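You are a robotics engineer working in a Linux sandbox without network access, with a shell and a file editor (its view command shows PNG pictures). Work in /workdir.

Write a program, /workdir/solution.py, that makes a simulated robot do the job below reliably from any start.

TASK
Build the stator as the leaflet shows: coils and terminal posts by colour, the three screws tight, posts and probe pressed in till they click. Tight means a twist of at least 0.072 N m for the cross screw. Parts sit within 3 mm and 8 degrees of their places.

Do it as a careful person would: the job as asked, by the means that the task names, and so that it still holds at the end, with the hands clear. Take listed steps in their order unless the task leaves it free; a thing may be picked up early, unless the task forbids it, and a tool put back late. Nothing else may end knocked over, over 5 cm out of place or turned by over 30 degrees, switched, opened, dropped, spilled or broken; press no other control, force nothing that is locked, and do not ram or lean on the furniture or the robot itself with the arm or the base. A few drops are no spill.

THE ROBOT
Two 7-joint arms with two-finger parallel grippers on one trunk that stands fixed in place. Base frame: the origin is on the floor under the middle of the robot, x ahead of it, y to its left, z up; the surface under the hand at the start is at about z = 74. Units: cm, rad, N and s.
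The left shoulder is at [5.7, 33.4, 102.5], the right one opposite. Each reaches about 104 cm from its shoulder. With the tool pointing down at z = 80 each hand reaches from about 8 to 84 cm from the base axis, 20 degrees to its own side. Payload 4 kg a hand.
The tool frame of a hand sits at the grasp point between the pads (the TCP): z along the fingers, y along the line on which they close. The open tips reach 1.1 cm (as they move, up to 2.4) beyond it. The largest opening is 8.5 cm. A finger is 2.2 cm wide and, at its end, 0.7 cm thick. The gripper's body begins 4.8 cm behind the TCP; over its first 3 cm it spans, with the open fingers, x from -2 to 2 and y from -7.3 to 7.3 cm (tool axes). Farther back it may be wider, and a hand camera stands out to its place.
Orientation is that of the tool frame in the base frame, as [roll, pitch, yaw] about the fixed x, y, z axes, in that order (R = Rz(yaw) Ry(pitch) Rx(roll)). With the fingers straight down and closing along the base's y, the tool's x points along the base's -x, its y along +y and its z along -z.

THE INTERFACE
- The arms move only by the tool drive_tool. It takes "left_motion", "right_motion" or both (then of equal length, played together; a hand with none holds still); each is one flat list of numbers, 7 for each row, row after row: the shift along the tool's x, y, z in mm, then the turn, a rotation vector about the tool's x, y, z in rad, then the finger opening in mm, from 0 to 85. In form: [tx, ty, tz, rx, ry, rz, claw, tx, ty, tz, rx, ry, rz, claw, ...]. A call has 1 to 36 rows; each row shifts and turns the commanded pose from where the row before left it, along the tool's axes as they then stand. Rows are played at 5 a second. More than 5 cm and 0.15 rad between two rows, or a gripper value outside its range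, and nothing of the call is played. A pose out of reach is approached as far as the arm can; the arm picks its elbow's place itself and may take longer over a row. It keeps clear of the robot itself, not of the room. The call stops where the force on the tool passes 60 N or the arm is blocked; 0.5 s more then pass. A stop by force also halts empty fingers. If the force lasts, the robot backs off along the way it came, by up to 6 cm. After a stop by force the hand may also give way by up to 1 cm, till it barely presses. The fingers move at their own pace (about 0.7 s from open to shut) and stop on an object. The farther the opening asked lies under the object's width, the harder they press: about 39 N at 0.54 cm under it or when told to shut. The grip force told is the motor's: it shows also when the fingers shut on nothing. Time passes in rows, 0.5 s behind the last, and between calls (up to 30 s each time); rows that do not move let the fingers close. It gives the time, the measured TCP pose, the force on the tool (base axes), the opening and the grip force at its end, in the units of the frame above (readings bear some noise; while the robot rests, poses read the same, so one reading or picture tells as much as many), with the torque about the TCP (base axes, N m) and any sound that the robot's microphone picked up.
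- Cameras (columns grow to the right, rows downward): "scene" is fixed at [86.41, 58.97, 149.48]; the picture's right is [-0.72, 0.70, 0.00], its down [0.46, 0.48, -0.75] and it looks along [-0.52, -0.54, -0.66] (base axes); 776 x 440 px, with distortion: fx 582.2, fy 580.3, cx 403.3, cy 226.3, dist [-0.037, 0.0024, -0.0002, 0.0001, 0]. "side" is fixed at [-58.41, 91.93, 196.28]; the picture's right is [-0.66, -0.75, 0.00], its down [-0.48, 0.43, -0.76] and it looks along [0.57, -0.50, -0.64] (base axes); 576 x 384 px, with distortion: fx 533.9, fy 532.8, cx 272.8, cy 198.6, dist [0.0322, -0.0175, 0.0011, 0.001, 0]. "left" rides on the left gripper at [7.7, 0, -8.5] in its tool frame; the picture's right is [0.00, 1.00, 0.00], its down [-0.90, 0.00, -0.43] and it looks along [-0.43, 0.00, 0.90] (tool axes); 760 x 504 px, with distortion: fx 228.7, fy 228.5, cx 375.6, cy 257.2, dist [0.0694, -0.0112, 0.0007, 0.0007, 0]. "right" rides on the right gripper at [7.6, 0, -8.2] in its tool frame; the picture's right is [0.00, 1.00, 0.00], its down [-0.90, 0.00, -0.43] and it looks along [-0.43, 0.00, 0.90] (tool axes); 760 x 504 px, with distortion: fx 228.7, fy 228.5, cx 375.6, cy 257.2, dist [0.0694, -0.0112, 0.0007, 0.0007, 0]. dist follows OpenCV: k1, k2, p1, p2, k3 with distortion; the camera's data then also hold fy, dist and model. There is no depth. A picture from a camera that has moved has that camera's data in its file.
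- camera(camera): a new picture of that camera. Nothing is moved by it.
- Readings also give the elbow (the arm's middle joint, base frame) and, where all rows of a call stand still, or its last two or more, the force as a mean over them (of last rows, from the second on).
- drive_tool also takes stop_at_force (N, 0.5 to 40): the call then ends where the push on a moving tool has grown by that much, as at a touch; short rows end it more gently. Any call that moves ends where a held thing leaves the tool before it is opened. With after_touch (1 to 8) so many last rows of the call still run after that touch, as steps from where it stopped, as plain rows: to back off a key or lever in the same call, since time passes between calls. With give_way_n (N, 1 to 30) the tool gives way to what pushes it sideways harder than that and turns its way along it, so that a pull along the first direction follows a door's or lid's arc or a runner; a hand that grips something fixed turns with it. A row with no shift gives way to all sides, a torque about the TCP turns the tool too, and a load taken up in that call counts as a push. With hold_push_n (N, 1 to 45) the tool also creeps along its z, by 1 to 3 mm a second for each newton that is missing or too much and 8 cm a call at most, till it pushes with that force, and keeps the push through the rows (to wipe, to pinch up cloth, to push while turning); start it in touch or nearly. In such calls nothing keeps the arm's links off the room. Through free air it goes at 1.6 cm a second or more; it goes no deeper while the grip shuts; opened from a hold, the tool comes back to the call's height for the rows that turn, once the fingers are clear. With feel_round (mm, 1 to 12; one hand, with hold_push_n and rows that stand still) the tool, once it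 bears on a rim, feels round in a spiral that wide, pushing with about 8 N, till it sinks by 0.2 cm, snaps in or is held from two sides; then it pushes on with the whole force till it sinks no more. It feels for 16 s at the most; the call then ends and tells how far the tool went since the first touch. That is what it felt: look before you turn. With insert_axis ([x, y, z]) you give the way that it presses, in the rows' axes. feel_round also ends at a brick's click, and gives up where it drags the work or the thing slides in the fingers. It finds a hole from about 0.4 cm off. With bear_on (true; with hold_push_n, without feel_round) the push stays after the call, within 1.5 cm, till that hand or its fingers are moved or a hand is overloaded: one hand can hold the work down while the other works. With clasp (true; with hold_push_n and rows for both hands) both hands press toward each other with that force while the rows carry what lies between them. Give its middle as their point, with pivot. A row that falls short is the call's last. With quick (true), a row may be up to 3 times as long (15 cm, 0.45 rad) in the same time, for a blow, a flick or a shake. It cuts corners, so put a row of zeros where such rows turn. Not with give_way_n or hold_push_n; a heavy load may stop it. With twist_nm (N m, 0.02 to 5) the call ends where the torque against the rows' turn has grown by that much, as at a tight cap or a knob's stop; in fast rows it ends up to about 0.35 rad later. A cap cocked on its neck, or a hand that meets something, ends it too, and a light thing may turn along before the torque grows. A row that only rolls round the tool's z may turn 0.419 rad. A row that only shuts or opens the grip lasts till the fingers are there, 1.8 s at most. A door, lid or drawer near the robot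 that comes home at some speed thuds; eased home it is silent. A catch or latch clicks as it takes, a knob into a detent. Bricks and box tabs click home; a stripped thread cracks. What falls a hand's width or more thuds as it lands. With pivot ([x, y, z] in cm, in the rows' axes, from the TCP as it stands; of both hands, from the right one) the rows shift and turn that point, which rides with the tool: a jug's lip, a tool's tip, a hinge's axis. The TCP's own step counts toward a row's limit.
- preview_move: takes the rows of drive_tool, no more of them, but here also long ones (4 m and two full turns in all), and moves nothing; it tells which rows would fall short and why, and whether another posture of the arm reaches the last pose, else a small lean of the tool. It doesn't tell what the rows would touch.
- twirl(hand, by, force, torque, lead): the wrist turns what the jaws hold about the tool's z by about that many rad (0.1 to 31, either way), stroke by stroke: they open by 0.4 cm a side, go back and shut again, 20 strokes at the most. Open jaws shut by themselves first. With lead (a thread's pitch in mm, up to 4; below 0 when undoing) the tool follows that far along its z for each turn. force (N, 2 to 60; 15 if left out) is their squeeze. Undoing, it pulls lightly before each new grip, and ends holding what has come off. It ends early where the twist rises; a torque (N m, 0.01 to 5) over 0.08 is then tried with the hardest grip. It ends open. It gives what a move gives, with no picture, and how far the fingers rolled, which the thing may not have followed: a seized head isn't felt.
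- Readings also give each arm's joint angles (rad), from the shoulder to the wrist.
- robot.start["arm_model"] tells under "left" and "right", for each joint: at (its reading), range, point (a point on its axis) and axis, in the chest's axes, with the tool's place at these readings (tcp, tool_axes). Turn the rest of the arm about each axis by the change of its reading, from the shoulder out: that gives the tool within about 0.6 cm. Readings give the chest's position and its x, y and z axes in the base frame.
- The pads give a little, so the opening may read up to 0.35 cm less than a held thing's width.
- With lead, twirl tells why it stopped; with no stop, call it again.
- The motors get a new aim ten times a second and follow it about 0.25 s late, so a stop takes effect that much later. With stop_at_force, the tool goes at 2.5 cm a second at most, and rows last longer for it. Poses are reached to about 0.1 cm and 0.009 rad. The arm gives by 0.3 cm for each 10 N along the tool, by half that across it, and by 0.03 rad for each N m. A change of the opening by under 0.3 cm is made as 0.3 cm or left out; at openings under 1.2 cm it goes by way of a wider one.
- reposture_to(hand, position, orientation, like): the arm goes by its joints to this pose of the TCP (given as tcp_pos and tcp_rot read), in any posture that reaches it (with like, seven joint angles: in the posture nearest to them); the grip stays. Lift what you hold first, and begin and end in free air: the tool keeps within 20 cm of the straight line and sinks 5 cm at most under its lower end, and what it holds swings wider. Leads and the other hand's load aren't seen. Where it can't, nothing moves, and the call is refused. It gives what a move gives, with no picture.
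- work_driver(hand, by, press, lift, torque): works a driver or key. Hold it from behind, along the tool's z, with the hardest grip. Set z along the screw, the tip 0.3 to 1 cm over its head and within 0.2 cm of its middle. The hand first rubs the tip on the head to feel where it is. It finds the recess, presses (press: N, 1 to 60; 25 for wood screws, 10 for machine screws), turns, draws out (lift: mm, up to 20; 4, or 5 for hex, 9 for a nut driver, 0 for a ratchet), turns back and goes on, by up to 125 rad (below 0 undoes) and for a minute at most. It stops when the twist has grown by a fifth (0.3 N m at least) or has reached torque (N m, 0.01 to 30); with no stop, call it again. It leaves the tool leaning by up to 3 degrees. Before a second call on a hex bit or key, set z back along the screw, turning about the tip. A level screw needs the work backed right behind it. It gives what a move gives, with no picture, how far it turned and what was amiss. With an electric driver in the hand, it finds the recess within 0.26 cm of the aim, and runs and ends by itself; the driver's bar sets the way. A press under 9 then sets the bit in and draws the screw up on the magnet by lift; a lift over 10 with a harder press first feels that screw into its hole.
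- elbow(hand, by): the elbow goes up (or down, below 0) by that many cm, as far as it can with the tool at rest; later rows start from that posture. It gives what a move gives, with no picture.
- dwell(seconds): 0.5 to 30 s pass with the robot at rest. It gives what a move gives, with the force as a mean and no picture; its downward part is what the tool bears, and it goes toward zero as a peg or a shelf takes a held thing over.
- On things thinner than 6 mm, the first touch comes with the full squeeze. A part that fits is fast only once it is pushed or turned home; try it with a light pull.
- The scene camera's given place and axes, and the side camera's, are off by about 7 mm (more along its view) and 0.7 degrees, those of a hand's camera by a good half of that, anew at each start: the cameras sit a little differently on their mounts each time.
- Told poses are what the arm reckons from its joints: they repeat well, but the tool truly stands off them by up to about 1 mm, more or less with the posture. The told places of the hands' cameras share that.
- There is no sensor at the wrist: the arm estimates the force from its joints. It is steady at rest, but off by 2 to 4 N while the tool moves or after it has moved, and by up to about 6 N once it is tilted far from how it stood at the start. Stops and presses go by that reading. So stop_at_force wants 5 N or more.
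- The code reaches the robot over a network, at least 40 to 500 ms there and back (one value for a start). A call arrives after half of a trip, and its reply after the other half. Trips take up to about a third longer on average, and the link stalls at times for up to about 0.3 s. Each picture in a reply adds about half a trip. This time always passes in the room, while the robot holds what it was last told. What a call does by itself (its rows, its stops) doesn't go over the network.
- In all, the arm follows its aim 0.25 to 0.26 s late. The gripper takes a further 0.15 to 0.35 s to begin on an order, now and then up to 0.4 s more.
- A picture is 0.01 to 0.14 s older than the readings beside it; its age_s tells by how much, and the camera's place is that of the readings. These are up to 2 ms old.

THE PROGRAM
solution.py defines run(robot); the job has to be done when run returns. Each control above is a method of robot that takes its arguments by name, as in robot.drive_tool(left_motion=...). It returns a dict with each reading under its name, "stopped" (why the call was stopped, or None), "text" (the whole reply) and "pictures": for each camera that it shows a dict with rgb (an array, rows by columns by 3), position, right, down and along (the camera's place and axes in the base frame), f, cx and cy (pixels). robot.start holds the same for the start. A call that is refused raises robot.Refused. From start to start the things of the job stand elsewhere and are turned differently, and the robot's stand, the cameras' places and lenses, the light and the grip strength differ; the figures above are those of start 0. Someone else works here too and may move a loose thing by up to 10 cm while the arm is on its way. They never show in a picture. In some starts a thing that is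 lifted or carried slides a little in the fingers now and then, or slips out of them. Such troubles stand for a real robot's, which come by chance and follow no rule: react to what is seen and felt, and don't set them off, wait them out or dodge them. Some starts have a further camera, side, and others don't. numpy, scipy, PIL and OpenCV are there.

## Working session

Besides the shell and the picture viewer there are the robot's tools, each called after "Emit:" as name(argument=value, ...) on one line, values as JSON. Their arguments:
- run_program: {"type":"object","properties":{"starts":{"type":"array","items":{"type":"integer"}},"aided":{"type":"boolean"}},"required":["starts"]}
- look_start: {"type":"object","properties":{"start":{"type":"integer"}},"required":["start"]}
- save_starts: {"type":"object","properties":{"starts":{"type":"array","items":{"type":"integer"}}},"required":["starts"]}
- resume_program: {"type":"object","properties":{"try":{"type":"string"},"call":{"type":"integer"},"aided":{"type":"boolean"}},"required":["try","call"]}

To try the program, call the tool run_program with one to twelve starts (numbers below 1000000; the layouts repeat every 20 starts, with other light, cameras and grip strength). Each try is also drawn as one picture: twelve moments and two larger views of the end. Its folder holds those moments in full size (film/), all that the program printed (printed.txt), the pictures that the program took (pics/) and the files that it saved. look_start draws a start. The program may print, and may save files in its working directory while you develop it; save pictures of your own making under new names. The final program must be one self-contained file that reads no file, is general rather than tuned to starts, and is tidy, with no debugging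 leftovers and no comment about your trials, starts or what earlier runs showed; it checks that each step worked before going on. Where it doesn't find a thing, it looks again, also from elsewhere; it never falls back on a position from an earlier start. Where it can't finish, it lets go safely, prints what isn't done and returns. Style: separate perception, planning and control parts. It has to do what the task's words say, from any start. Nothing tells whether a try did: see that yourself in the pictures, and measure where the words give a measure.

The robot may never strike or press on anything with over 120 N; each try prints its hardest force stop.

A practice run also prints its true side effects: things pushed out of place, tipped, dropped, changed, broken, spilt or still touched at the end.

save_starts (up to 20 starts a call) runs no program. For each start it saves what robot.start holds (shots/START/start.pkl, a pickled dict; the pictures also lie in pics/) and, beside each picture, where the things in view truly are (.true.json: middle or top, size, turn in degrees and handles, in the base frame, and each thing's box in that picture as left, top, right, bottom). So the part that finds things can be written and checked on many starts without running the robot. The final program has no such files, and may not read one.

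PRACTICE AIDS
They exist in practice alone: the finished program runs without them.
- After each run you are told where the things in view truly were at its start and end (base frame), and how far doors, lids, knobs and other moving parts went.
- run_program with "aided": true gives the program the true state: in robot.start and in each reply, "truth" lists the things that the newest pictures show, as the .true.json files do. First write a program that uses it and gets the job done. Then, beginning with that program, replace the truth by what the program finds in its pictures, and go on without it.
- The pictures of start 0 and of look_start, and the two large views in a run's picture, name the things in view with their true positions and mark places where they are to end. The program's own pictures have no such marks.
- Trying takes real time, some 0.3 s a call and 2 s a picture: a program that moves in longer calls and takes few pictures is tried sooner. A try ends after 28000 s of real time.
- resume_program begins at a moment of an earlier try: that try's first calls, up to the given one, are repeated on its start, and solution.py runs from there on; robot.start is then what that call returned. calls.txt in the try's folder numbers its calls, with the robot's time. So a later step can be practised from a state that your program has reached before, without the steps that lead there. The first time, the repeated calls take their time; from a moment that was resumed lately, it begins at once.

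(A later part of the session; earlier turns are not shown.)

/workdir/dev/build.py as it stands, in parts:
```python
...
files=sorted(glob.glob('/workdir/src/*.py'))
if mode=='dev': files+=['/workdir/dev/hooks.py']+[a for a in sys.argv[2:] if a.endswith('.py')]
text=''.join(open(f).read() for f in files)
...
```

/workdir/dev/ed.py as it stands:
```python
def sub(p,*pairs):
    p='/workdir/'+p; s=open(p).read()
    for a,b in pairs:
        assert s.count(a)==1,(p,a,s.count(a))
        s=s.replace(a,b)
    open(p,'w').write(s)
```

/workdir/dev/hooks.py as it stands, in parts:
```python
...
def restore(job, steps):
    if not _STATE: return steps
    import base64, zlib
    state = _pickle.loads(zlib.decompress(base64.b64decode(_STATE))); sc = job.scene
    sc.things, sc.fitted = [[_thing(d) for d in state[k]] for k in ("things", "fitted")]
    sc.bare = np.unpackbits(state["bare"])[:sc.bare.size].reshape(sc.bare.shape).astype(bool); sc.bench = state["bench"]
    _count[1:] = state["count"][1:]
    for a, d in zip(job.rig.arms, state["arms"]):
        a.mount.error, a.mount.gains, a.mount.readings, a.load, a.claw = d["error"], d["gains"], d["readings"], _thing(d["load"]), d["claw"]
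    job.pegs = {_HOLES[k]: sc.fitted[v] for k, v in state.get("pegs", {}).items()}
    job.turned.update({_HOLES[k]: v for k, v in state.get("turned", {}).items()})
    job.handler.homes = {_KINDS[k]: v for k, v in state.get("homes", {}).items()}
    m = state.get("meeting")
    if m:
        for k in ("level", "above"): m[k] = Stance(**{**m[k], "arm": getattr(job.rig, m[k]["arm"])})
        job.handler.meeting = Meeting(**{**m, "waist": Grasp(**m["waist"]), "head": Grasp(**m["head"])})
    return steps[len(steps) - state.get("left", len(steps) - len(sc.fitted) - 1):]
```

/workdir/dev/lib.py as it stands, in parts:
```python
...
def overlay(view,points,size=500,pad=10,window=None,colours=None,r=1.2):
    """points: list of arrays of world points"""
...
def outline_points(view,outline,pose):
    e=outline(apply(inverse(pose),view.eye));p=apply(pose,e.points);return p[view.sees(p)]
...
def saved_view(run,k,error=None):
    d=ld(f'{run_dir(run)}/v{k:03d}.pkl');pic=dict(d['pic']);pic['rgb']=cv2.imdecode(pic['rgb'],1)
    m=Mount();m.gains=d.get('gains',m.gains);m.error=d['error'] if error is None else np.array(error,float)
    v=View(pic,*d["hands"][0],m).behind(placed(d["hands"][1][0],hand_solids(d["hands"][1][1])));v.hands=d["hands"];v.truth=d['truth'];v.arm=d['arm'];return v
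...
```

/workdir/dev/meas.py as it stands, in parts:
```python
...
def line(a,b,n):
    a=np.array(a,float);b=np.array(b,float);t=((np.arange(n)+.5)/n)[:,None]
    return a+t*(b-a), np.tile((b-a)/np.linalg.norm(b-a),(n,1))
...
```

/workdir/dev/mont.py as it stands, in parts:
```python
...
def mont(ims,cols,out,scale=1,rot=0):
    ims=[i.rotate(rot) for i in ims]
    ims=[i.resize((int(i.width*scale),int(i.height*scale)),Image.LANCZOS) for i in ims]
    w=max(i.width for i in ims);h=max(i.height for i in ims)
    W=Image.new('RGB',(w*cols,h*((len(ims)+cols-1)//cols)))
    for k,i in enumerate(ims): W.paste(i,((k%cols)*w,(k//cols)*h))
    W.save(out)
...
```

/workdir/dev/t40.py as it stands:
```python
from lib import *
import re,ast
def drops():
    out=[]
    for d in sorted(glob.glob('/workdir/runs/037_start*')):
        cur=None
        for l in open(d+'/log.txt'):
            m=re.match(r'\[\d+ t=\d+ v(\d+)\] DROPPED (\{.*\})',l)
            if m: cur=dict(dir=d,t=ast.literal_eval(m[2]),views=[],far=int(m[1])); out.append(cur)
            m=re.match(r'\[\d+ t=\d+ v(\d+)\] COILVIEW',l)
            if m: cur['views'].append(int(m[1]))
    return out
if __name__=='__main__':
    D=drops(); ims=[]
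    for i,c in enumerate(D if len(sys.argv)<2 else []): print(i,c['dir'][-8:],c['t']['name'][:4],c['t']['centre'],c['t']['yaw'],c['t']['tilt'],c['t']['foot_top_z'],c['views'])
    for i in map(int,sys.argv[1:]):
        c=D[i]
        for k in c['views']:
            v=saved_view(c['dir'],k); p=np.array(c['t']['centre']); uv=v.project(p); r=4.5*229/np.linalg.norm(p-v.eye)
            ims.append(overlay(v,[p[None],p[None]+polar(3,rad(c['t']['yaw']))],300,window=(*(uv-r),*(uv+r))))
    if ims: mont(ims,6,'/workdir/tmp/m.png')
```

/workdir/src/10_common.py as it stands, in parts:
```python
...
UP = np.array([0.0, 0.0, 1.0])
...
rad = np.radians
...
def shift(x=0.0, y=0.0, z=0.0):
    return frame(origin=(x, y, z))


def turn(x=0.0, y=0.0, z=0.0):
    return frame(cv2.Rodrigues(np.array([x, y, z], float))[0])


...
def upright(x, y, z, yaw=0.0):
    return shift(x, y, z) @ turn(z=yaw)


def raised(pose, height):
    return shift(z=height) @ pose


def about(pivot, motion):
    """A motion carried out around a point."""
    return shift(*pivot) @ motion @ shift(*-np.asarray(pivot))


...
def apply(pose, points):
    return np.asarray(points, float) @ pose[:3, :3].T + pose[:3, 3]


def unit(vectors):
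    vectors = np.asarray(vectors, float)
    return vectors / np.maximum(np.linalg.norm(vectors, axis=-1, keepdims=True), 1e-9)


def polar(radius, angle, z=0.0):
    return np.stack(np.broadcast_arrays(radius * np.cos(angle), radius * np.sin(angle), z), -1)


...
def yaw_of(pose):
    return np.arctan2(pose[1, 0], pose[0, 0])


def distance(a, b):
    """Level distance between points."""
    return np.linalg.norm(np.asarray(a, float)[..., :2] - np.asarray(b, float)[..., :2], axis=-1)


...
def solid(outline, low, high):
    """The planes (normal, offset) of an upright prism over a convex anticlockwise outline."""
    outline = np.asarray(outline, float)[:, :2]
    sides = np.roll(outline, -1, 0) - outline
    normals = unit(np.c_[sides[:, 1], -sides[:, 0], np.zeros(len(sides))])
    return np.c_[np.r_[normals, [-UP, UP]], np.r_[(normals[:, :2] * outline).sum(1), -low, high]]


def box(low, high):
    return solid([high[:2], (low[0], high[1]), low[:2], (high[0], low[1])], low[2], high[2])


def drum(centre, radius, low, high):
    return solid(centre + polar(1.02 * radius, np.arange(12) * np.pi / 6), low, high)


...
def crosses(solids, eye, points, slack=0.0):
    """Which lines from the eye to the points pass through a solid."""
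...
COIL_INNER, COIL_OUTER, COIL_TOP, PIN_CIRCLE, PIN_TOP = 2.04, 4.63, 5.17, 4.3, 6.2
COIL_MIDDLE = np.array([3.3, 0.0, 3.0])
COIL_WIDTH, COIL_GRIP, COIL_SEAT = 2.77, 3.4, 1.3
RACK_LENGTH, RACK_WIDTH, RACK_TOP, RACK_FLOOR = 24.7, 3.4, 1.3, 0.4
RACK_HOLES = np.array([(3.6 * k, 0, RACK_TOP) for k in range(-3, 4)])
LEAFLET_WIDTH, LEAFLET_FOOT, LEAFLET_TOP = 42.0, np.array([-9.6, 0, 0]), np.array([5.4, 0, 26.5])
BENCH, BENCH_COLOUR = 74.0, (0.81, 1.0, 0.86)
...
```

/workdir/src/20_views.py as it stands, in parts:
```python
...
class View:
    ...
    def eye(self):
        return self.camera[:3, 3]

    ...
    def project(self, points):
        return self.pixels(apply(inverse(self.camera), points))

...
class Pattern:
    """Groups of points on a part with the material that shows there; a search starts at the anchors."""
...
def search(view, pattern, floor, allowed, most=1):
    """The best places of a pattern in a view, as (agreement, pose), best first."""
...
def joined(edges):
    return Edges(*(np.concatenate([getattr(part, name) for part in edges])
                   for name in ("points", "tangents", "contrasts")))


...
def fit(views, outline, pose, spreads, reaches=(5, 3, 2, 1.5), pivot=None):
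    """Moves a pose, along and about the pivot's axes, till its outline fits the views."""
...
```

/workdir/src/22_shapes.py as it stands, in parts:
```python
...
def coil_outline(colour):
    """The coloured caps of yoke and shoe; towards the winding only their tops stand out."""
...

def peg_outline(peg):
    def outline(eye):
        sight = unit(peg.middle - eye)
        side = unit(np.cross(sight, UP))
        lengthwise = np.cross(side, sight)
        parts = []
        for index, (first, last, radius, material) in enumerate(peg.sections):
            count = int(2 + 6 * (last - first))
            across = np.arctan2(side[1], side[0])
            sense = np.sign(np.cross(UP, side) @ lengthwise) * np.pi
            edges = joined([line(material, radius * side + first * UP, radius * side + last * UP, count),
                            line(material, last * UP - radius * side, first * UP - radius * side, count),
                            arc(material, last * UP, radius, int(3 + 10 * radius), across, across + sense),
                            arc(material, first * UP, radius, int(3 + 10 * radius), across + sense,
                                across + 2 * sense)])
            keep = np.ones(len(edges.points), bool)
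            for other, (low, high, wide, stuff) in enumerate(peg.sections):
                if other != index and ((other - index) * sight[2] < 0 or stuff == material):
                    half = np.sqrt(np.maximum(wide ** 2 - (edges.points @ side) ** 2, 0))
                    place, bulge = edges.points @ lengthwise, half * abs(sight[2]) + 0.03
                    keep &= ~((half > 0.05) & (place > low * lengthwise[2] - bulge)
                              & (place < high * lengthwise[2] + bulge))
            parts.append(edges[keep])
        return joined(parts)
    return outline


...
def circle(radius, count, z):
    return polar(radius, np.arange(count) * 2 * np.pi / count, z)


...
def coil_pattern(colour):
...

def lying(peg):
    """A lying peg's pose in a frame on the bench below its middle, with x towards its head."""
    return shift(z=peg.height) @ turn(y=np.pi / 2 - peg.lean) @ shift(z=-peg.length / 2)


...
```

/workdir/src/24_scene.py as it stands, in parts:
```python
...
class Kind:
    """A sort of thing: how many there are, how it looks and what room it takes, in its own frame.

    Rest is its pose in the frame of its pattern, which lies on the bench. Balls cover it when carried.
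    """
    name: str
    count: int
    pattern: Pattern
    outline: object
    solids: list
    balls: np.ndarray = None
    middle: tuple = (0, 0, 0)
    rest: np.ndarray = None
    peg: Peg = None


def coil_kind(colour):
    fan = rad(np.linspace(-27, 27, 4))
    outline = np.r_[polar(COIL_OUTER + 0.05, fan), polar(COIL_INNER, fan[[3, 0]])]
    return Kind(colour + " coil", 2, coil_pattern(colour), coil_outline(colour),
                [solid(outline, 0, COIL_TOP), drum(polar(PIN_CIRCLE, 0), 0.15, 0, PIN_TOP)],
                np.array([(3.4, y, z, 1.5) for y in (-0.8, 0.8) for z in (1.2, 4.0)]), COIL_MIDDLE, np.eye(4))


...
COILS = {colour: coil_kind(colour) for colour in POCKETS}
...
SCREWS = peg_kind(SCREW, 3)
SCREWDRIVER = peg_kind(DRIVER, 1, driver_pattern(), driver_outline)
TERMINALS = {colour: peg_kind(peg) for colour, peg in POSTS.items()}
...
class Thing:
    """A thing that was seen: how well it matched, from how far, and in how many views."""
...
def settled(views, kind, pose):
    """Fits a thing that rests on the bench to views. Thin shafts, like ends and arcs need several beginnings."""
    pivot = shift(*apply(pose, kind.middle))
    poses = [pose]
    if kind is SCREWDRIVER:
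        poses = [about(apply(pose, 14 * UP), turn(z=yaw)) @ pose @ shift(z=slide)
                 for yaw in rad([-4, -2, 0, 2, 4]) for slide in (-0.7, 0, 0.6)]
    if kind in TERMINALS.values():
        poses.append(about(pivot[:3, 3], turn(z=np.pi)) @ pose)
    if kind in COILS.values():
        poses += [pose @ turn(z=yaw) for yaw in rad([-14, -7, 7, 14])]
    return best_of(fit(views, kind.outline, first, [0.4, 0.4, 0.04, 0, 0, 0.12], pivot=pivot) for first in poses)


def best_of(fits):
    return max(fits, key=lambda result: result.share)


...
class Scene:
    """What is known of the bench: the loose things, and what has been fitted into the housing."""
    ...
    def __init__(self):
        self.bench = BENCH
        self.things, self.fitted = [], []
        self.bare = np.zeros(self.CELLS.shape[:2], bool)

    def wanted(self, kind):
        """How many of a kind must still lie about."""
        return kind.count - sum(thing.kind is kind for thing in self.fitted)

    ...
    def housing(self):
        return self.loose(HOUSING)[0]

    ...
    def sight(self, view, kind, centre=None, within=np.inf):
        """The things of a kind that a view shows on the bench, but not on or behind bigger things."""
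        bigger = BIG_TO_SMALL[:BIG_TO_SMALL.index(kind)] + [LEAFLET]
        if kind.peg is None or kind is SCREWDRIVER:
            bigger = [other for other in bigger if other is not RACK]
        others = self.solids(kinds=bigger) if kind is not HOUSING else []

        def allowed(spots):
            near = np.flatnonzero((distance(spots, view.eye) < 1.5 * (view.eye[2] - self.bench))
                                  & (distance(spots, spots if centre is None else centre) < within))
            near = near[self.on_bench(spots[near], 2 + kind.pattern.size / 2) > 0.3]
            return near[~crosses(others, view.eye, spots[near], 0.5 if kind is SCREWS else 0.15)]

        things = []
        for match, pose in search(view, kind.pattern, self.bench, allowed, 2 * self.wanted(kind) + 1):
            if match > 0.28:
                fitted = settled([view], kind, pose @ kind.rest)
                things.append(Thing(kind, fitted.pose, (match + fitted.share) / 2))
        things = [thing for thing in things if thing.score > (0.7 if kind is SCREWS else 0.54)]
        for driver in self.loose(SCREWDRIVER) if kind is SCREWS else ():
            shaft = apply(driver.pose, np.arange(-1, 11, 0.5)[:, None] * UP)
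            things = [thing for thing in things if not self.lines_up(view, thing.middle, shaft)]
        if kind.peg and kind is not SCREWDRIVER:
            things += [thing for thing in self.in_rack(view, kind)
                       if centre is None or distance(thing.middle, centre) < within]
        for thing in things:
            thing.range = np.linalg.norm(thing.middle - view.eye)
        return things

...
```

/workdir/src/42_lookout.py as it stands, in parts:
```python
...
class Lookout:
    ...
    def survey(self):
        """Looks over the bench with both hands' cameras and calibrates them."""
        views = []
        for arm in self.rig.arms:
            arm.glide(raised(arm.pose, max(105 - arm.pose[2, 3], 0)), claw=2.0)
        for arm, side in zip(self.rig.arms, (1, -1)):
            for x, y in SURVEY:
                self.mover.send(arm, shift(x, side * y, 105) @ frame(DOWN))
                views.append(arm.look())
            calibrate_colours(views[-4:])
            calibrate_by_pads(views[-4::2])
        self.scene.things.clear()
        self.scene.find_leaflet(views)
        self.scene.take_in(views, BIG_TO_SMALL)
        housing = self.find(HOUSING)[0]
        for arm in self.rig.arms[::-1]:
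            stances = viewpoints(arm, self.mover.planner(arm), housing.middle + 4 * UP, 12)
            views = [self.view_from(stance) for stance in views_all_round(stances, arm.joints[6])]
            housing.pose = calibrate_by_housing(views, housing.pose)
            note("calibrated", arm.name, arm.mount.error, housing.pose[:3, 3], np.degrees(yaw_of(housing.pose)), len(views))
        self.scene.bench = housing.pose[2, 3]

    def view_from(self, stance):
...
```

View /workdir/tmp/m.png

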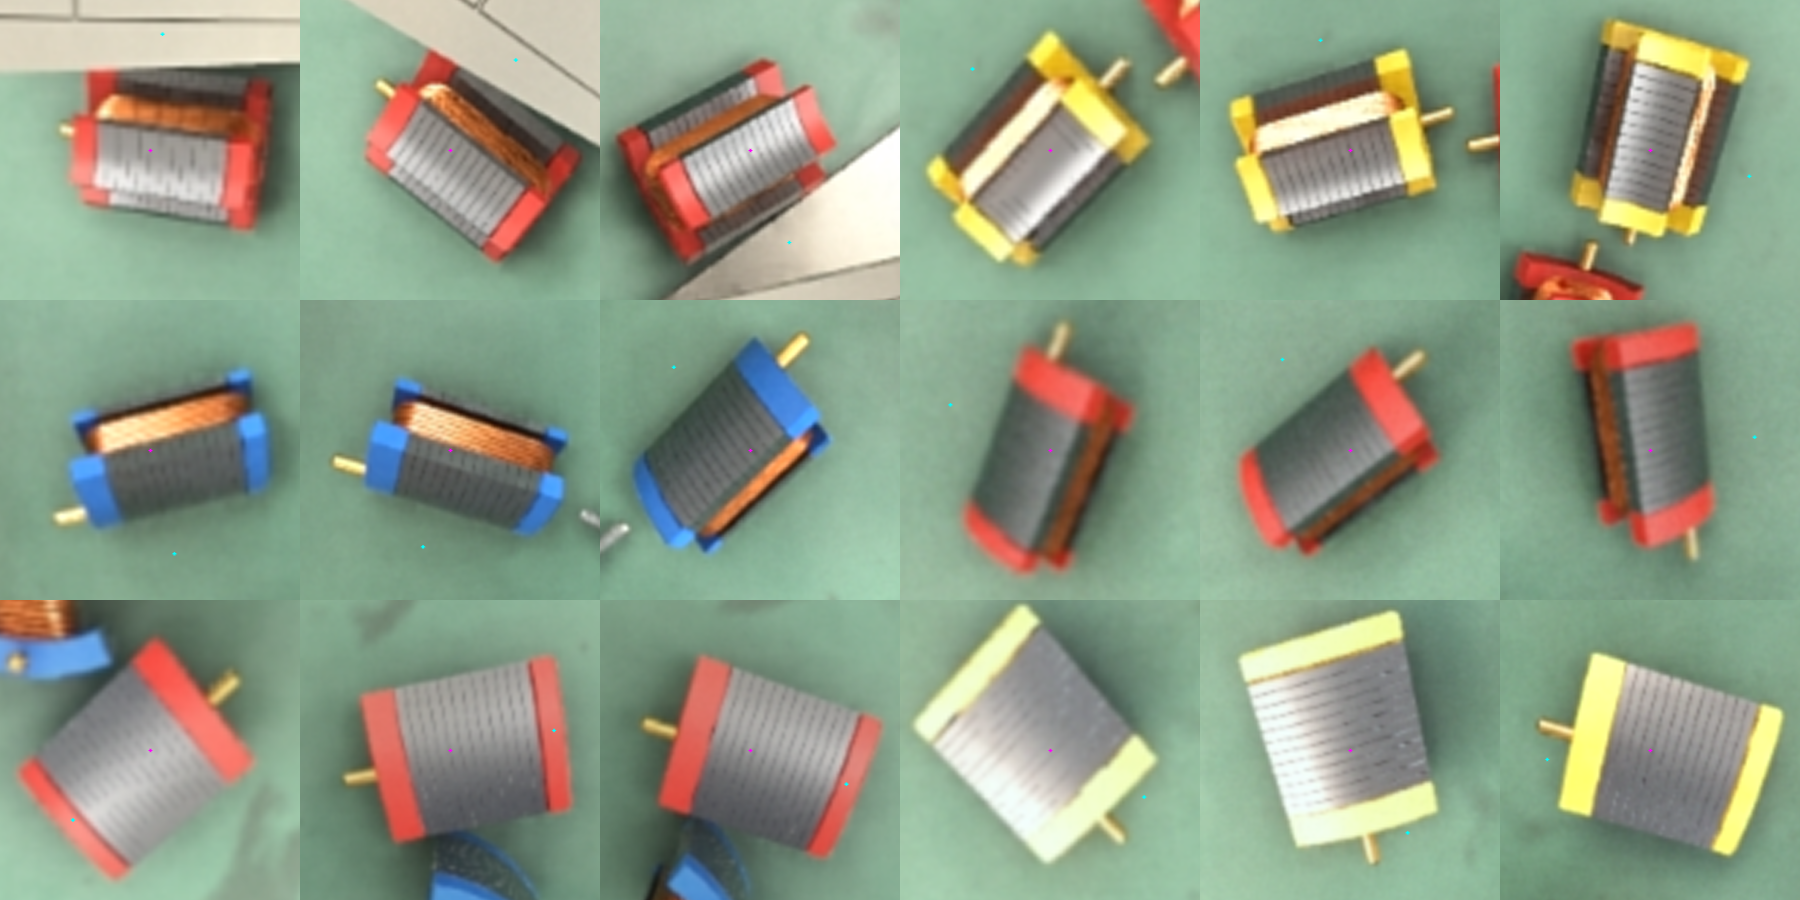

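```bash
cd /workdir/dev && cat ed.py && cat > /tmp/e1.py <<'E'
from ed import sub
sub('src/10_common.py',
('''COIL_MIDDLE = np.array([3.3, 0.0, 3.0])
''','''COIL_MIDDLE = np.array([3.3, 0.0, 3.0])
# A coil's yoke and shoe: inner and outer radius, half angle, and the heights between which the caps lie.
YOKE = (3.89, COIL_OUTER, rad(26.6), (0, 0.55, 4.32, COIL_TOP))
SHOE = (COIL_INNER, 2.35, rad(24.5), (0, 0.6, 4.3, 4.95))
'''))
sub('src/22_shapes.py',
('''def peg_outline(peg):
''','''def bow(inner, outer, half):
    """The corners of a piece of a ring, anticlockwise."""
    fan = np.linspace(-half, half, 4)
    return np.r_[polar(outer, fan), polar(inner, fan[::-1])]


def prism_edges(material, corners, low, high, free, eye):
    """The border of what shows of an upright prism. Free tells which of its foot and top aren't covered."""
    following = np.roll(corners, -1, 0)
    walls = 1 * ((np.cross(following - corners, UP) * (eye - corners)).sum(1) > 0)
    foot, top = free[0] and eye[2] < low, free[1] and eye[2] > high
    lines = [(a + low * UP, b + low * UP, wall - foot) for a, b, wall in zip(corners, following, walls)]
    lines += [(a + high * UP, b + high * UP, top - wall) for a, b, wall in zip(corners, following, walls)]
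    lines += [(a + low * UP, a + high * UP, sense) for a, sense in zip(corners, np.roll(walls, 1) - walls)]
    return joined([line(material, *(a, b)[::sense], int(2 + 2.5 * np.linalg.norm(b - a)))
                   for a, b, sense in lines if sense])


def toppled_outline(colour):
    """A coil's four caps and its pin, as they show from any side."""
    body = [box((2.3, -0.95, 0.3), (3.85, 0.95, 4.7))]
    for inner, outer, half, heights in (YOKE, SHOE):
        body += [solid(bow(inner, outer, half)[[k, k + 1, 6 - k, 7 - k]], 0, heights[3]) for k in range(3)]

    def outline(eye):
        pin = circle(0.17, 8, 0) + polar(PIN_CIRCLE, 0)
        edges = [prism_edges("brass", pin, COIL_TOP + 0.15, PIN_TOP, (0, 1), eye)] * 2
        for *shape, heights in (YOKE, SHOE):
            edges += [prism_edges(colour, bow(*shape), *heights[:2], (1, 0), eye),
                      prism_edges(colour, bow(*shape), *heights[2:], (0, 1), eye)]
        edges = joined(edges)
        return edges[~crosses(body, eye, edges.points + 0.15 * unit(eye - edges.points))]
    return outline


def peg_outline(peg):
'''),
('''def lying(peg):
''','''def toppled(down):
    """A coil's pose on the bench, below its middle, when it lies on the side at an angle. Its pin is towards x."""
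    pose = turn(y=np.pi / 2) @ turn(z=-down) @ shift(*-COIL_MIDDLE)
    return raised(pose, -apply(pose, np.r_[bow(*YOKE[:3]), bow(*SHOE[:3])])[:, 2].min())


def toppled_pattern(colour, down):
    """The caps with the iron between them, on what faces up, and the pin on one end only."""
    pose, marks = toppled(down), []
    for inner, outer, half, heights in (YOKE, SHOE):
        skin = np.r_[polar(inner, half * np.linspace(-0.8, 0.8, 5)), polar(outer, half * np.linspace(-0.8, 0.8, 5)),
                     polar((inner + outer) / 2, np.array([-half, half]))]
        skin = skin[np.argsort(-apply(pose, skin)[:, 2])[:4]]
        if apply(pose, skin)[:, 2].max() > 1.4:
            marks += [(colour, skin + np.mean(cap) * UP) for cap in (heights[2:], heights[:2])]
            iron = np.concatenate([skin + z * UP for z in (1.1, 2.5, 3.8)])
            marks += [("not bench", iron), ("not " + colour, iron)]
    pin = polar(PIN_CIRCLE, 0, np.array([5.7, 5.95]))
    marks += [("not bench", pin), ("bench", polar(PIN_CIRCLE, rad([-15, 0, 15]), -1.2))]
    marks = [(material, apply(pose, points)) for material, points in marks]
    return Pattern(colour, marks[0][1].mean(0)[None], marks)


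def lying(peg):
'''))
E
PYTHONPATH=. python /tmp/e1.py && cat > t41.py <<'E'
from lib import *
from t40 import drops
D=drops()
DOWNS=rad([0,180,117,-117])
def hyp(v,colour,centre):
    out=[]
    ol=toppled_outline(colour)
    for dn in DOWNS:
        pat=toppled_pattern(colour,dn)
        for m,p in search(v,pat,74,lambda s:np.flatnonzero(distance(s,centre)<7),2):
            pose=p@toppled(dn); mid=apply(pose,COIL_MIDDLE)
            f=fit([v],ol,pose,[.4,.4,.1,.08,.02,.12],pivot=upright(*mid,yaw_of(p)))
            out.append(((m+f.share)/2,m,f.share,round(np.degrees(dn)),f.pose,pose))
    return sorted(out,key=lambda o:-o[0])
if __name__=='__main__':
    ims=[]
    for i in map(int,sys.argv[1:]):
        c=D[i]; colour=c['t']['name'].split()[0]
        for k in c['views']:
            v=saved_view(c['dir'],k); p=np.array(c['t']['centre']); uv=v.project(p); r=4.5*229/np.linalg.norm(p-v.eye)
            t=time.time(); h=hyp(v,colour,p); b=h[0]
            print(i,k,round(time.time()-t,1),[(round(o[1],2),round(o[2],2),o[3],round(np.degrees(np.arctan2(o[4][1,2],o[4][0,2])))) for o in h[:3]],apply(b[4],[3.24,0,3.1])-p)
            ims.append(overlay(v,[outline_points(v,toppled_outline(colour),b[4])],300,window=(*(uv-r),*(uv+r)),colours=[(0,0,0)]))
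    mont(ims,6,'/workdir/tmp/m.png')
E
python t41.py 0 2 4 12 17 8 2>&1 | sed 's/np.float64//g'
```

```text
def sub(p,*pairs):
    p='/workdir/'+p; s=open(p).read()
    for a,b in pairs:
        assert s.count(a)==1,(p,a,s.count(a))
        s=s.replace(a,b)
    open(p,'w').write(s)
0 51 1.1 [((1.0), (0.84), 0, -5), ((0.91), (0.44), -117, -5), ((0.95), (0.38), 117, -3)] [ 0.05   0.043 -0.083]
0 52 0.8 [((1.0), (0.72), 0, -5), ((1.0), (0.35), 117, -8), ((0.88), (0.37), -117, -6)] [-0.003 -0.041  0.058]
0 53 1.7 [((0.98), (0.88), 0, -6), ((0.98), (0.29), 117, -3), ((0.95), (0.28), -117, -6)] [ 0.019 -0.042 -0.079]
2 61 1.1 [((0.99), (0.65), 0, -134), ((1.0), (0.58), 180, -134), ((0.94), (0.49), -117, -139)] [ 0.136 -0.202 -0.106]
2 62 0.9 [((1.0), (0.7), 0, -134), ((0.99), (0.48), 180, -134), ((0.94), (0.48), -117, -139)] [-0.079 -0.043 -0.042]
2 63 1.0 [((1.0), (0.52), 0, -135), ((0.98), (0.46), 117, -134), ((0.99), (0.4), 180, -133)] [ 0.245 -0.349 -0.044]
4 71 0.8 [((0.94), (0.77), -117, 14), ((0.9), (0.6), 180, 19), ((0.9), (0.4), 0, 29)] [-0.029  0.198 -0.012]
4 72 1.0 [((0.94), (0.76), -117, 14), ((0.87), (0.44), 180, 32), ((0.98), (0.2), 0, -177)] [-0.022  0.212 -0.061]
4 73 1.2 [((0.96), (0.8), -117, 14), ((0.91), (0.53), 180, 17), ((1.0), (0.27), 0, -166)] [-0.037  0.197 -0.072]
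12 51 1.1 [((0.93), (0.74), -117, -112), ((0.97), (0.28), 0, -100), ((0.86), (0.29), 180, -93)] [-0.13  -0.039  0.006]
12 52 1.1 [((0.96), (0.71), -117, -112), ((1.0), (0.33), 0, 74), ((0.86), (0.44), 180, -114)] [-0.12  -0.036  0.031]
12 53 1.1 [((0.96), (0.71), -117, -113), ((1.0), (0.41), 0, -113), ((0.93), (0.29), 180, -113)] [-0.111 -0.023 -0.019]
17 51 1.1 [((1.0), (0.8), 180, 131), ((1.0), (0.51), 0, 129), ((0.99), (0.46), -117, 129)] [ 0.003 -0.038 -0.056]
17 52 1.0 [((1.0), (0.66), 180, 132), ((1.0), (0.46), 117, 138), ((1.0), (0.42), 0, 128)] [-0.023 -0.089 -0.084]
17 53 0.7 [((1.0), (0.63), 180, 131), ((1.0), (0.5), 117, 132), ((1.0), (0.49), 0, 128)] [-0.018 -0.071 -0.08 ]
8 61 0.8 [((0.91), (0.52), 180, 134), ((0.88), (0.36), 117, 139), ((0.86), (0.21), 0, 132)] [ 0.049 -0.062  0.015]
8 62 0.8 [((0.96), (0.52), 180, 134), ((0.96), (0.33), 117, 141), ((1.0), (0.29), 0, 134)] [ 0.032 -0.041  0.005]
8 63 0.8 [((1.0), (0.62), 180, 134), ((1.0), (0.4), 117, 138), ((1.0), (0.34), -117, 124)] [ 0.008 -0.038  0.049]
```

View /workdir/tmp/m.png

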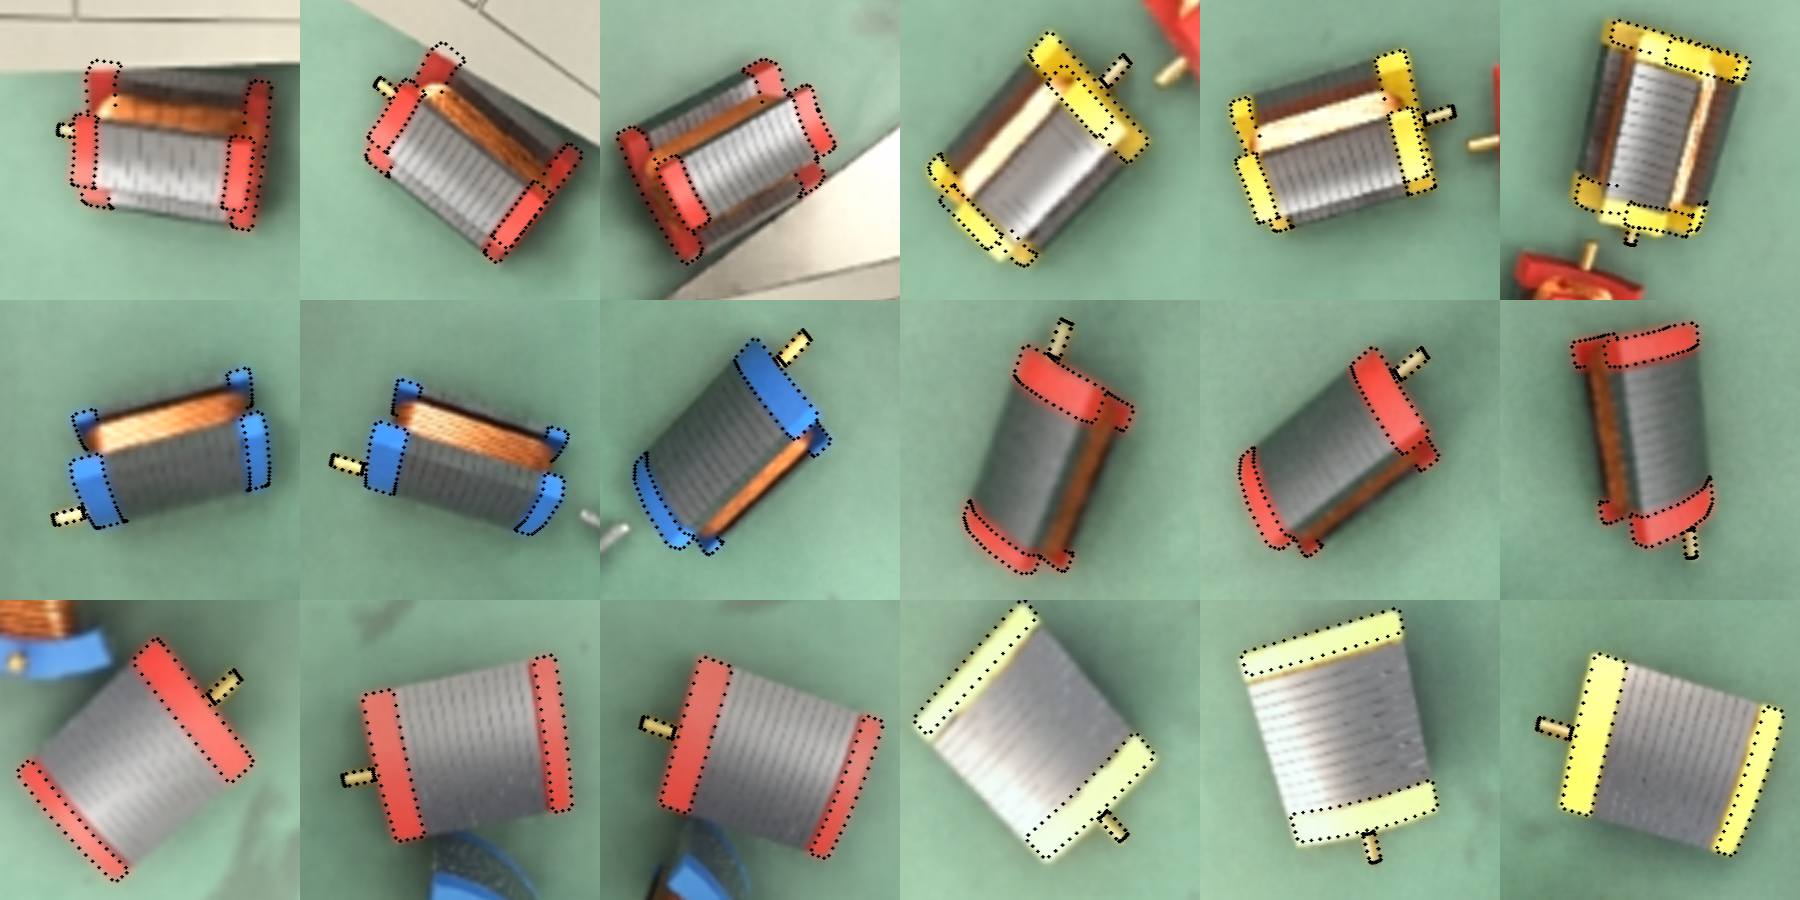

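```bash
cd /workdir/dev && cat > /tmp/e1.py <<'E'
from ed import sub
sub('src/22_shapes.py',
('''    def outline(eye):
        pin = circle(0.17, 8, 0) + polar(PIN_CIRCLE, 0)
        edges = [prism_edges("brass", pin, COIL_TOP + 0.15, PIN_TOP, (0, 1), eye)] * 2
        for *shape, heights in (YOKE, SHOE):
            edges += [prism_edges(colour, bow(*shape), *heights[:2], (1, 0), eye),
                      prism_edges(colour, bow(*shape), *heights[2:], (0, 1), eye)]
        edges = joined(edges)
''','''    pin = circle(0.17, 4, 0) + polar(PIN_CIRCLE, 0)
    caps = [(bow(*shape), *heights[k:k + 2], (k == 0, k == 2)) for *shape, heights in (YOKE, SHOE) for k in (0, 2)]
    hulls = [solid(corners[[0, 1, 2, 3, 4, 7]], low, high) for corners, low, high, _ in caps]

    def outline(eye):
        edges = [prism_edges("brass", pin, COIL_TOP + 0.15, PIN_TOP, (False, True), eye)] * 3
        for cap, twin in zip(caps, np.roll(hulls, 2, 0)):
            border = prism_edges(colour, *cap, eye)
            edges.append(border[~crosses([twin], eye, 2 * border.points - eye, 0.05)])
        edges = joined(edges)
'''),
('''range(3)]

    pin =''','''range(3)]
    pin ='''))
sub('src/24_scene.py',
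('''Balls cover it when carried.
''','''Balls cover it when carried.
    Toppled holds its other looks, for when it has fallen over.
'''),
('''    peg: Peg = None

''','''    peg: Peg = None
    toppled: tuple = ()

'''),
('''    return Kind(colour + " coil", 2, coil_pattern(colour), coil_outline(colour),
                [solid(outline, 0, COIL_TOP), drum(polar(PIN_CIRCLE, 0), 0.15, 0, PIN_TOP)],
                np.array([(3.4, y, z, 1.5) for y in (-0.8, 0.8) for z in (1.2, 4.0)]), COIL_MIDDLE, np.eye(4))
''','''    kind = Kind(colour + " coil", 2, coil_pattern(colour), coil_outline(colour),
                [solid(outline, 0, COIL_TOP), drum(polar(PIN_CIRCLE, 0), 0.15, 0, PIN_TOP)],
                np.array([(3.4, y, z, 1.5) for y in (-0.8, 0.8) for z in (1.2, 4.0)]), COIL_MIDDLE, np.eye(4))
    kind.toppled = [replace(kind, pattern=toppled_pattern(colour, down), outline=toppled_outline(colour),
                            rest=toppled(down)) for down in rad([0, 117, 180, 243])]
    return kind
'''),
('''    poses = [pose]
    if kind is SCREWDRIVER:''','''    poses, spreads = [pose], [0.4, 0.4, 0.04, 0, 0, 0.12]
    if kind is SCREWDRIVER:'''),
('''    if kind in TERMINALS.values():
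        poses.append(about(pivot[:3, 3], turn(z=np.pi)) @ pose)
    if kind in COILS.values():
        poses += [pose @ turn(z=yaw) for yaw in rad([-14, -7, 7, 14])]
    return best_of(fit(views, kind.outline, first, [0.4, 0.4, 0.04, 0, 0, 0.12], pivot=pivot) for first in poses)
''','''    elif kind in TERMINALS.values():
        poses.append(about(pivot[:3, 3], turn(z=np.pi)) @ pose)
    elif kind in COILS.values():
        poses += [pose @ turn(z=yaw) for yaw in rad([-14, -7, 7, 14])]
    elif kind.middle is COIL_MIDDLE:
        poses.append(about(apply(pose, (COIL_MIDDLE[0], 0, COIL_TOP / 2)), turn(z=np.pi)) @ pose)
        spreads = [0.4, 0.4, 0.1, 0.04, 0.04, 0.12]
    return best_of(fit(views, kind.outline, first, spreads, pivot=pivot) for first in poses)
'''),
('''        for match, pose in search(view, kind.pattern, self.bench, allowed, 2 * self.wanted(kind) + 1):
            if match > 0.28:
                fitted = settled([view], kind, pose @ kind.rest)
                things.append(Thing(kind, fitted.pose, (match + fitted.share) / 2))
        things = [thing for thing in things if thing.score > (0.7 if kind is SCREWS else 0.54)]
''','''        for match, pose in search(view, kind.pattern, self.bench, allowed, 2 * self.wanted(kind) + 1):
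            if match > 0.28:
                fitted = settled([view], kind, pose @ kind.rest)
                things.append(Thing(kind, fitted.pose, (match + fitted.share) / 2))
        for guise in kind.toppled if self.surveyed else ():
            for match, pose in search(view, guise.pattern, self.bench, allowed, 3):
                if match > 0.6:
                    fitted = settled([view], guise, pose @ guise.rest)
                    things.append(Thing(kind, fitted.pose, match * (0.15 + fitted.share)))
        things = [thing for thing in things if thing.score > (0.7 if kind is SCREWS else 0.54)]
'''),
('''        self.bench = BENCH
''','''        self.bench, self.surveyed = BENCH, False
'''))
sub('src/42_lookout.py',('''        self.scene.bench = housing.pose[2, 3]
''','''        self.scene.bench, self.scene.surveyed = housing.pose[2, 3], True
'''))
sub('dev/hooks.py',('''sc.bench = state["bench"]''','''sc.bench = state["bench"]; sc.surveyed = True'''))
E
PYTHONPATH=. python /tmp/e1.py && cat > t42.py <<'E'
from lib import *
from t40 import drops
D=drops()
def go(c):
    colour=c['t']['name'].split()[0]; kind=COILS[colour]; out=[]
    for k in [c['far']]+c['views']:
        v=saved_view(c['dir'],k); p=np.array(c['t']['centre'])
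        sc=Scene(); sc.surveyed=True; sc.bare[:]=True
        ts=sorted(sc.sight(v,kind,p,5),key=lambda t:-t.score)
        ts=[t for t in ts if distance(t.middle,p)<3]
        if not ts: out.append('   --none--  '); continue
        b=ts[0]; st=max([t.score for t in ts if t.stands],default=0)
        yaw=np.degrees(np.arctan2(b.pose[1,2],b.pose[0,2])); down=np.degrees(np.arctan2(-b.pose[2,1],-b.pose[2,0]))
        out.append(f"{b.score:.2f}/{st:.2f} {yaw:4.0f} {down:4.0f} e{distance(apply(b.pose,[3.24,0,3.1]),p):.1f}")
    return f"{colour[:3]} {c['t']['tilt']} {c['t']['foot_top_z'][0]} | "+' | '.join(out)
from multiprocessing import Pool
with Pool(2) as P:
    for i,s in enumerate(P.map(go,D)): print(i,s)
E
OMP_NUM_THREADS=1 python t42.py
```

```text
0 red 90 73.8 | 1.10/0.00   -5    2 e0.1 | 1.01/0.00   -5    3 e0.1 | 0.96/0.00   -5    2 e0.0 | 1.04/0.00   -6    4 e0.1
1 red 90 73.8 | 0.96/0.00   41   -1 e0.1 | 1.10/0.00   41   -1 e0.1 | 0.86/0.00   42   -3 e0.1 | 0.97/0.00   42   -3 e0.1
2 yel 90 73.8 | 0.94/0.00 -134   -3 e0.2 | 0.96/0.00 -134    0 e0.1 | 0.99/0.00 -133   -3 e0.1 | 0.65/0.00 -133  120 e0.2
3 yel 90 73.8 | 1.01/0.63  126   -2 e0.1 | 1.09/0.00  125   -1 e0.1 | 0.63/0.00  -55    3 e1.1 | 1.02/0.00  126   -3 e0.1
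4 blu 90 72.9 | 0.86/0.00   14 -119 e0.2 | 0.88/0.00   14 -119 e0.2 | 0.89/0.00   14 -119 e0.2 | 0.91/0.00   14 -119 e0.2
5 blu 90 72.9 | 0.87/0.00   66 -119 e0.1 | 0.95/0.00   66 -119 e0.2 | 0.89/0.00   66 -119 e0.1 | 0.81/0.00   66 -119 e0.2
6 red 90 73.8 | 0.95/0.00   67    1 e0.0 | 1.09/0.00   66    2 e0.1 | 1.02/0.00   67    3 e0.1 | 0.91/0.00   66    2 e0.0
7 red 90 73.8 | 0.81/0.00  -66    1 e0.2 | 1.01/0.00  -65   -2 e0.1 | 0.98/0.00  -65   -3 e0.1 |    --none--  
8 yel 90 74.0 | 0.92/0.00  134  179 e0.0 | 0.66/0.00  134  180 e0.1 | 0.63/0.00  134  180 e0.0 | 0.84/0.00  134  179 e0.0
9 yel 90 73.8 | 0.91/0.00 -133    2 e0.0 | 0.99/0.00 -133    2 e0.1 | 0.89/0.00 -133    3 e0.1 | 1.04/0.00 -133    3 e0.1
10 blu 86 73.9 | 1.09/0.00  128 -180 e0.2 | 0.84/0.00  128 -178 e0.1 | 0.68/0.00  127 -179 e0.1 |    --none--  
11 blu 90 72.9 | 0.85/0.00   -9 -118 e0.1 | 0.88/0.00   -8 -119 e0.1 | 0.85/0.00   -8 -119 e0.1 | 0.88/0.00   -9 -119 e0.0
12 red 90 72.9 | 0.88/0.00 -113 -119 e0.1 | 0.79/0.00 -112 -119 e0.1 | 0.78/0.00 -112 -119 e0.1 | 0.85/0.00 -113 -119 e0.1
13 red 90 72.9 | 0.81/0.00 -110  119 e0.1 | 0.84/0.00 -111  118 e0.1 | 0.83/0.00 -111  118 e0.1 | 0.92/0.00 -110  119 e0.1
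14 yel 90 72.9 | 0.71/0.00  131  120 e0.2 | 0.79/0.00  131  119 e0.2 | 0.74/0.00  131  119 e0.2 | 0.77/0.00  131  118 e0.2
15 yel 90 72.9 | 0.80/0.00  131  119 e0.2 | 0.79/0.00  131  120 e0.2 | 0.81/0.00  131  119 e0.2 | 0.79/0.00  131  118 e0.2
16 blu 90 72.9 | 0.90/0.00  100 -119 e0.2 | 1.01/0.00  100 -118 e0.2 | 0.93/0.00  100 -119 e0.2 | 0.88/0.00  101 -120 e0.2
17 red 90 74.0 | 1.09/0.00  131  180 e0.1 | 1.02/0.00  132 -180 e0.0 | 0.91/0.00  131  179 e0.1 | 0.92/0.00  131  180 e0.1
18 red 90 72.9 | 0.92/0.00 -171  118 e0.2 | 0.92/0.00 -172  118 e0.1 | 0.91/0.00 -172  119 e0.1 | 0.92/0.00 -171  118 e0.1
19 yel 90 73.8 | 0.83/0.00  -92   -4 e0.1 | 0.68/0.00  -92  179 e0.8 | 1.00/0.00  -93   -1 e0.1 | 1.03/0.00  -93   -3 e0.1
20 yel 90 73.8 | 1.08/0.00 -161   -1 e0.2 | 0.91/0.00 -162   -2 e0.1 | 0.95/0.00 -162   -3 e0.1 | 1.04/0.00 -161   -4 e0.1
21 blu 35 73.9 | 0.84/0.84    0 -180 e0.8 | 0.79/0.79    0 -180 e0.8 | 0.76/0.76    0 -180 e0.8 | 0.88/0.88    0 -180 e0.8
22 blu 90 73.8 | 0.95/0.00 -174   -4 e0.1 | 0.91/0.00 -174   -2 e0.1 |    --none--   | 1.03/0.00 -174   -2 e0.1
23 red 90 73.8 | 0.79/0.00 -146    2 e0.1 | 0.99/0.00 -142    3 e0.1 | 0.93/0.00 -143    3 e0.1 | 1.03/0.00 -142    2 e0.1
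24 red 90 74.0 | 0.95/0.00 -160  179 e0.0 | 0.92/0.00 -161 -180 e0.1 | 0.79/0.00 -161 -180 e0.0 | 0.99/0.00 -161  179 e0.1
25 yel 90 73.8 | 0.88/0.00 -150   -3 e0.1 | 0.92/0.00 -149   -1 e0.1 | 0.87/0.00 -149   -2 e0.0 | 1.02/0.00 -150   -3 e0.0
26 blu 90 73.8 | 1.06/0.00   18   -3 e0.1 | 1.04/0.00   18   -1 e0.1 | 0.96/0.00   18   -3 e0.1 | 0.86/0.00   18    2 e0.2
27 blu 90 73.8 | 0.93/0.00 -172   -0 e0.1 | 0.70/0.00 -172  179 e0.1 | 0.69/0.00 -172 -180 e0.3 | 0.98/0.00 -172    1 e0.1
28 red 80 73.8 | 0.95/0.54   79   -4 e0.0 | 0.72/0.00   79  180 e0.1 | 0.96/0.00   79   -4 e0.0 | 0.94/0.00   79   -4 e0.1
29 red 90 72.9 | 0.76/0.00   21  118 e0.1 | 0.87/0.00   20  117 e0.1 | 0.87/0.00   20  117 e0.1 | 0.86/0.00   20  118 e0.1
30 yel 90 74.0 | 0.87/0.00  -84  179 e0.1 | 0.92/0.00  -85 -180 e0.1 | 0.91/0.00  -85 -179 e0.0 | 0.93/0.00  -85 -179 e0.1
31 yel 90 72.9 | 0.87/0.00    9 -117 e0.1 | 0.85/0.00    9 -118 e0.1 | 0.87/0.00    9 -119 e0.1 | 0.80/0.00   10 -118 e0.1
32 blu 90 72.9 | 0.84/0.00  -12  119 e0.2 | 1.01/0.00  -11  118 e0.1 | 0.90/0.00  -11  119 e0.1 | 0.93/0.00  -11  119 e0.1
33 blu 90 72.9 | 0.91/0.00 -123 -119 e0.1 | 0.87/0.00 -123 -119 e0.1 | 0.83/0.00 -123 -118 e0.1 | 0.95/0.00 -123 -119 e0.1
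```

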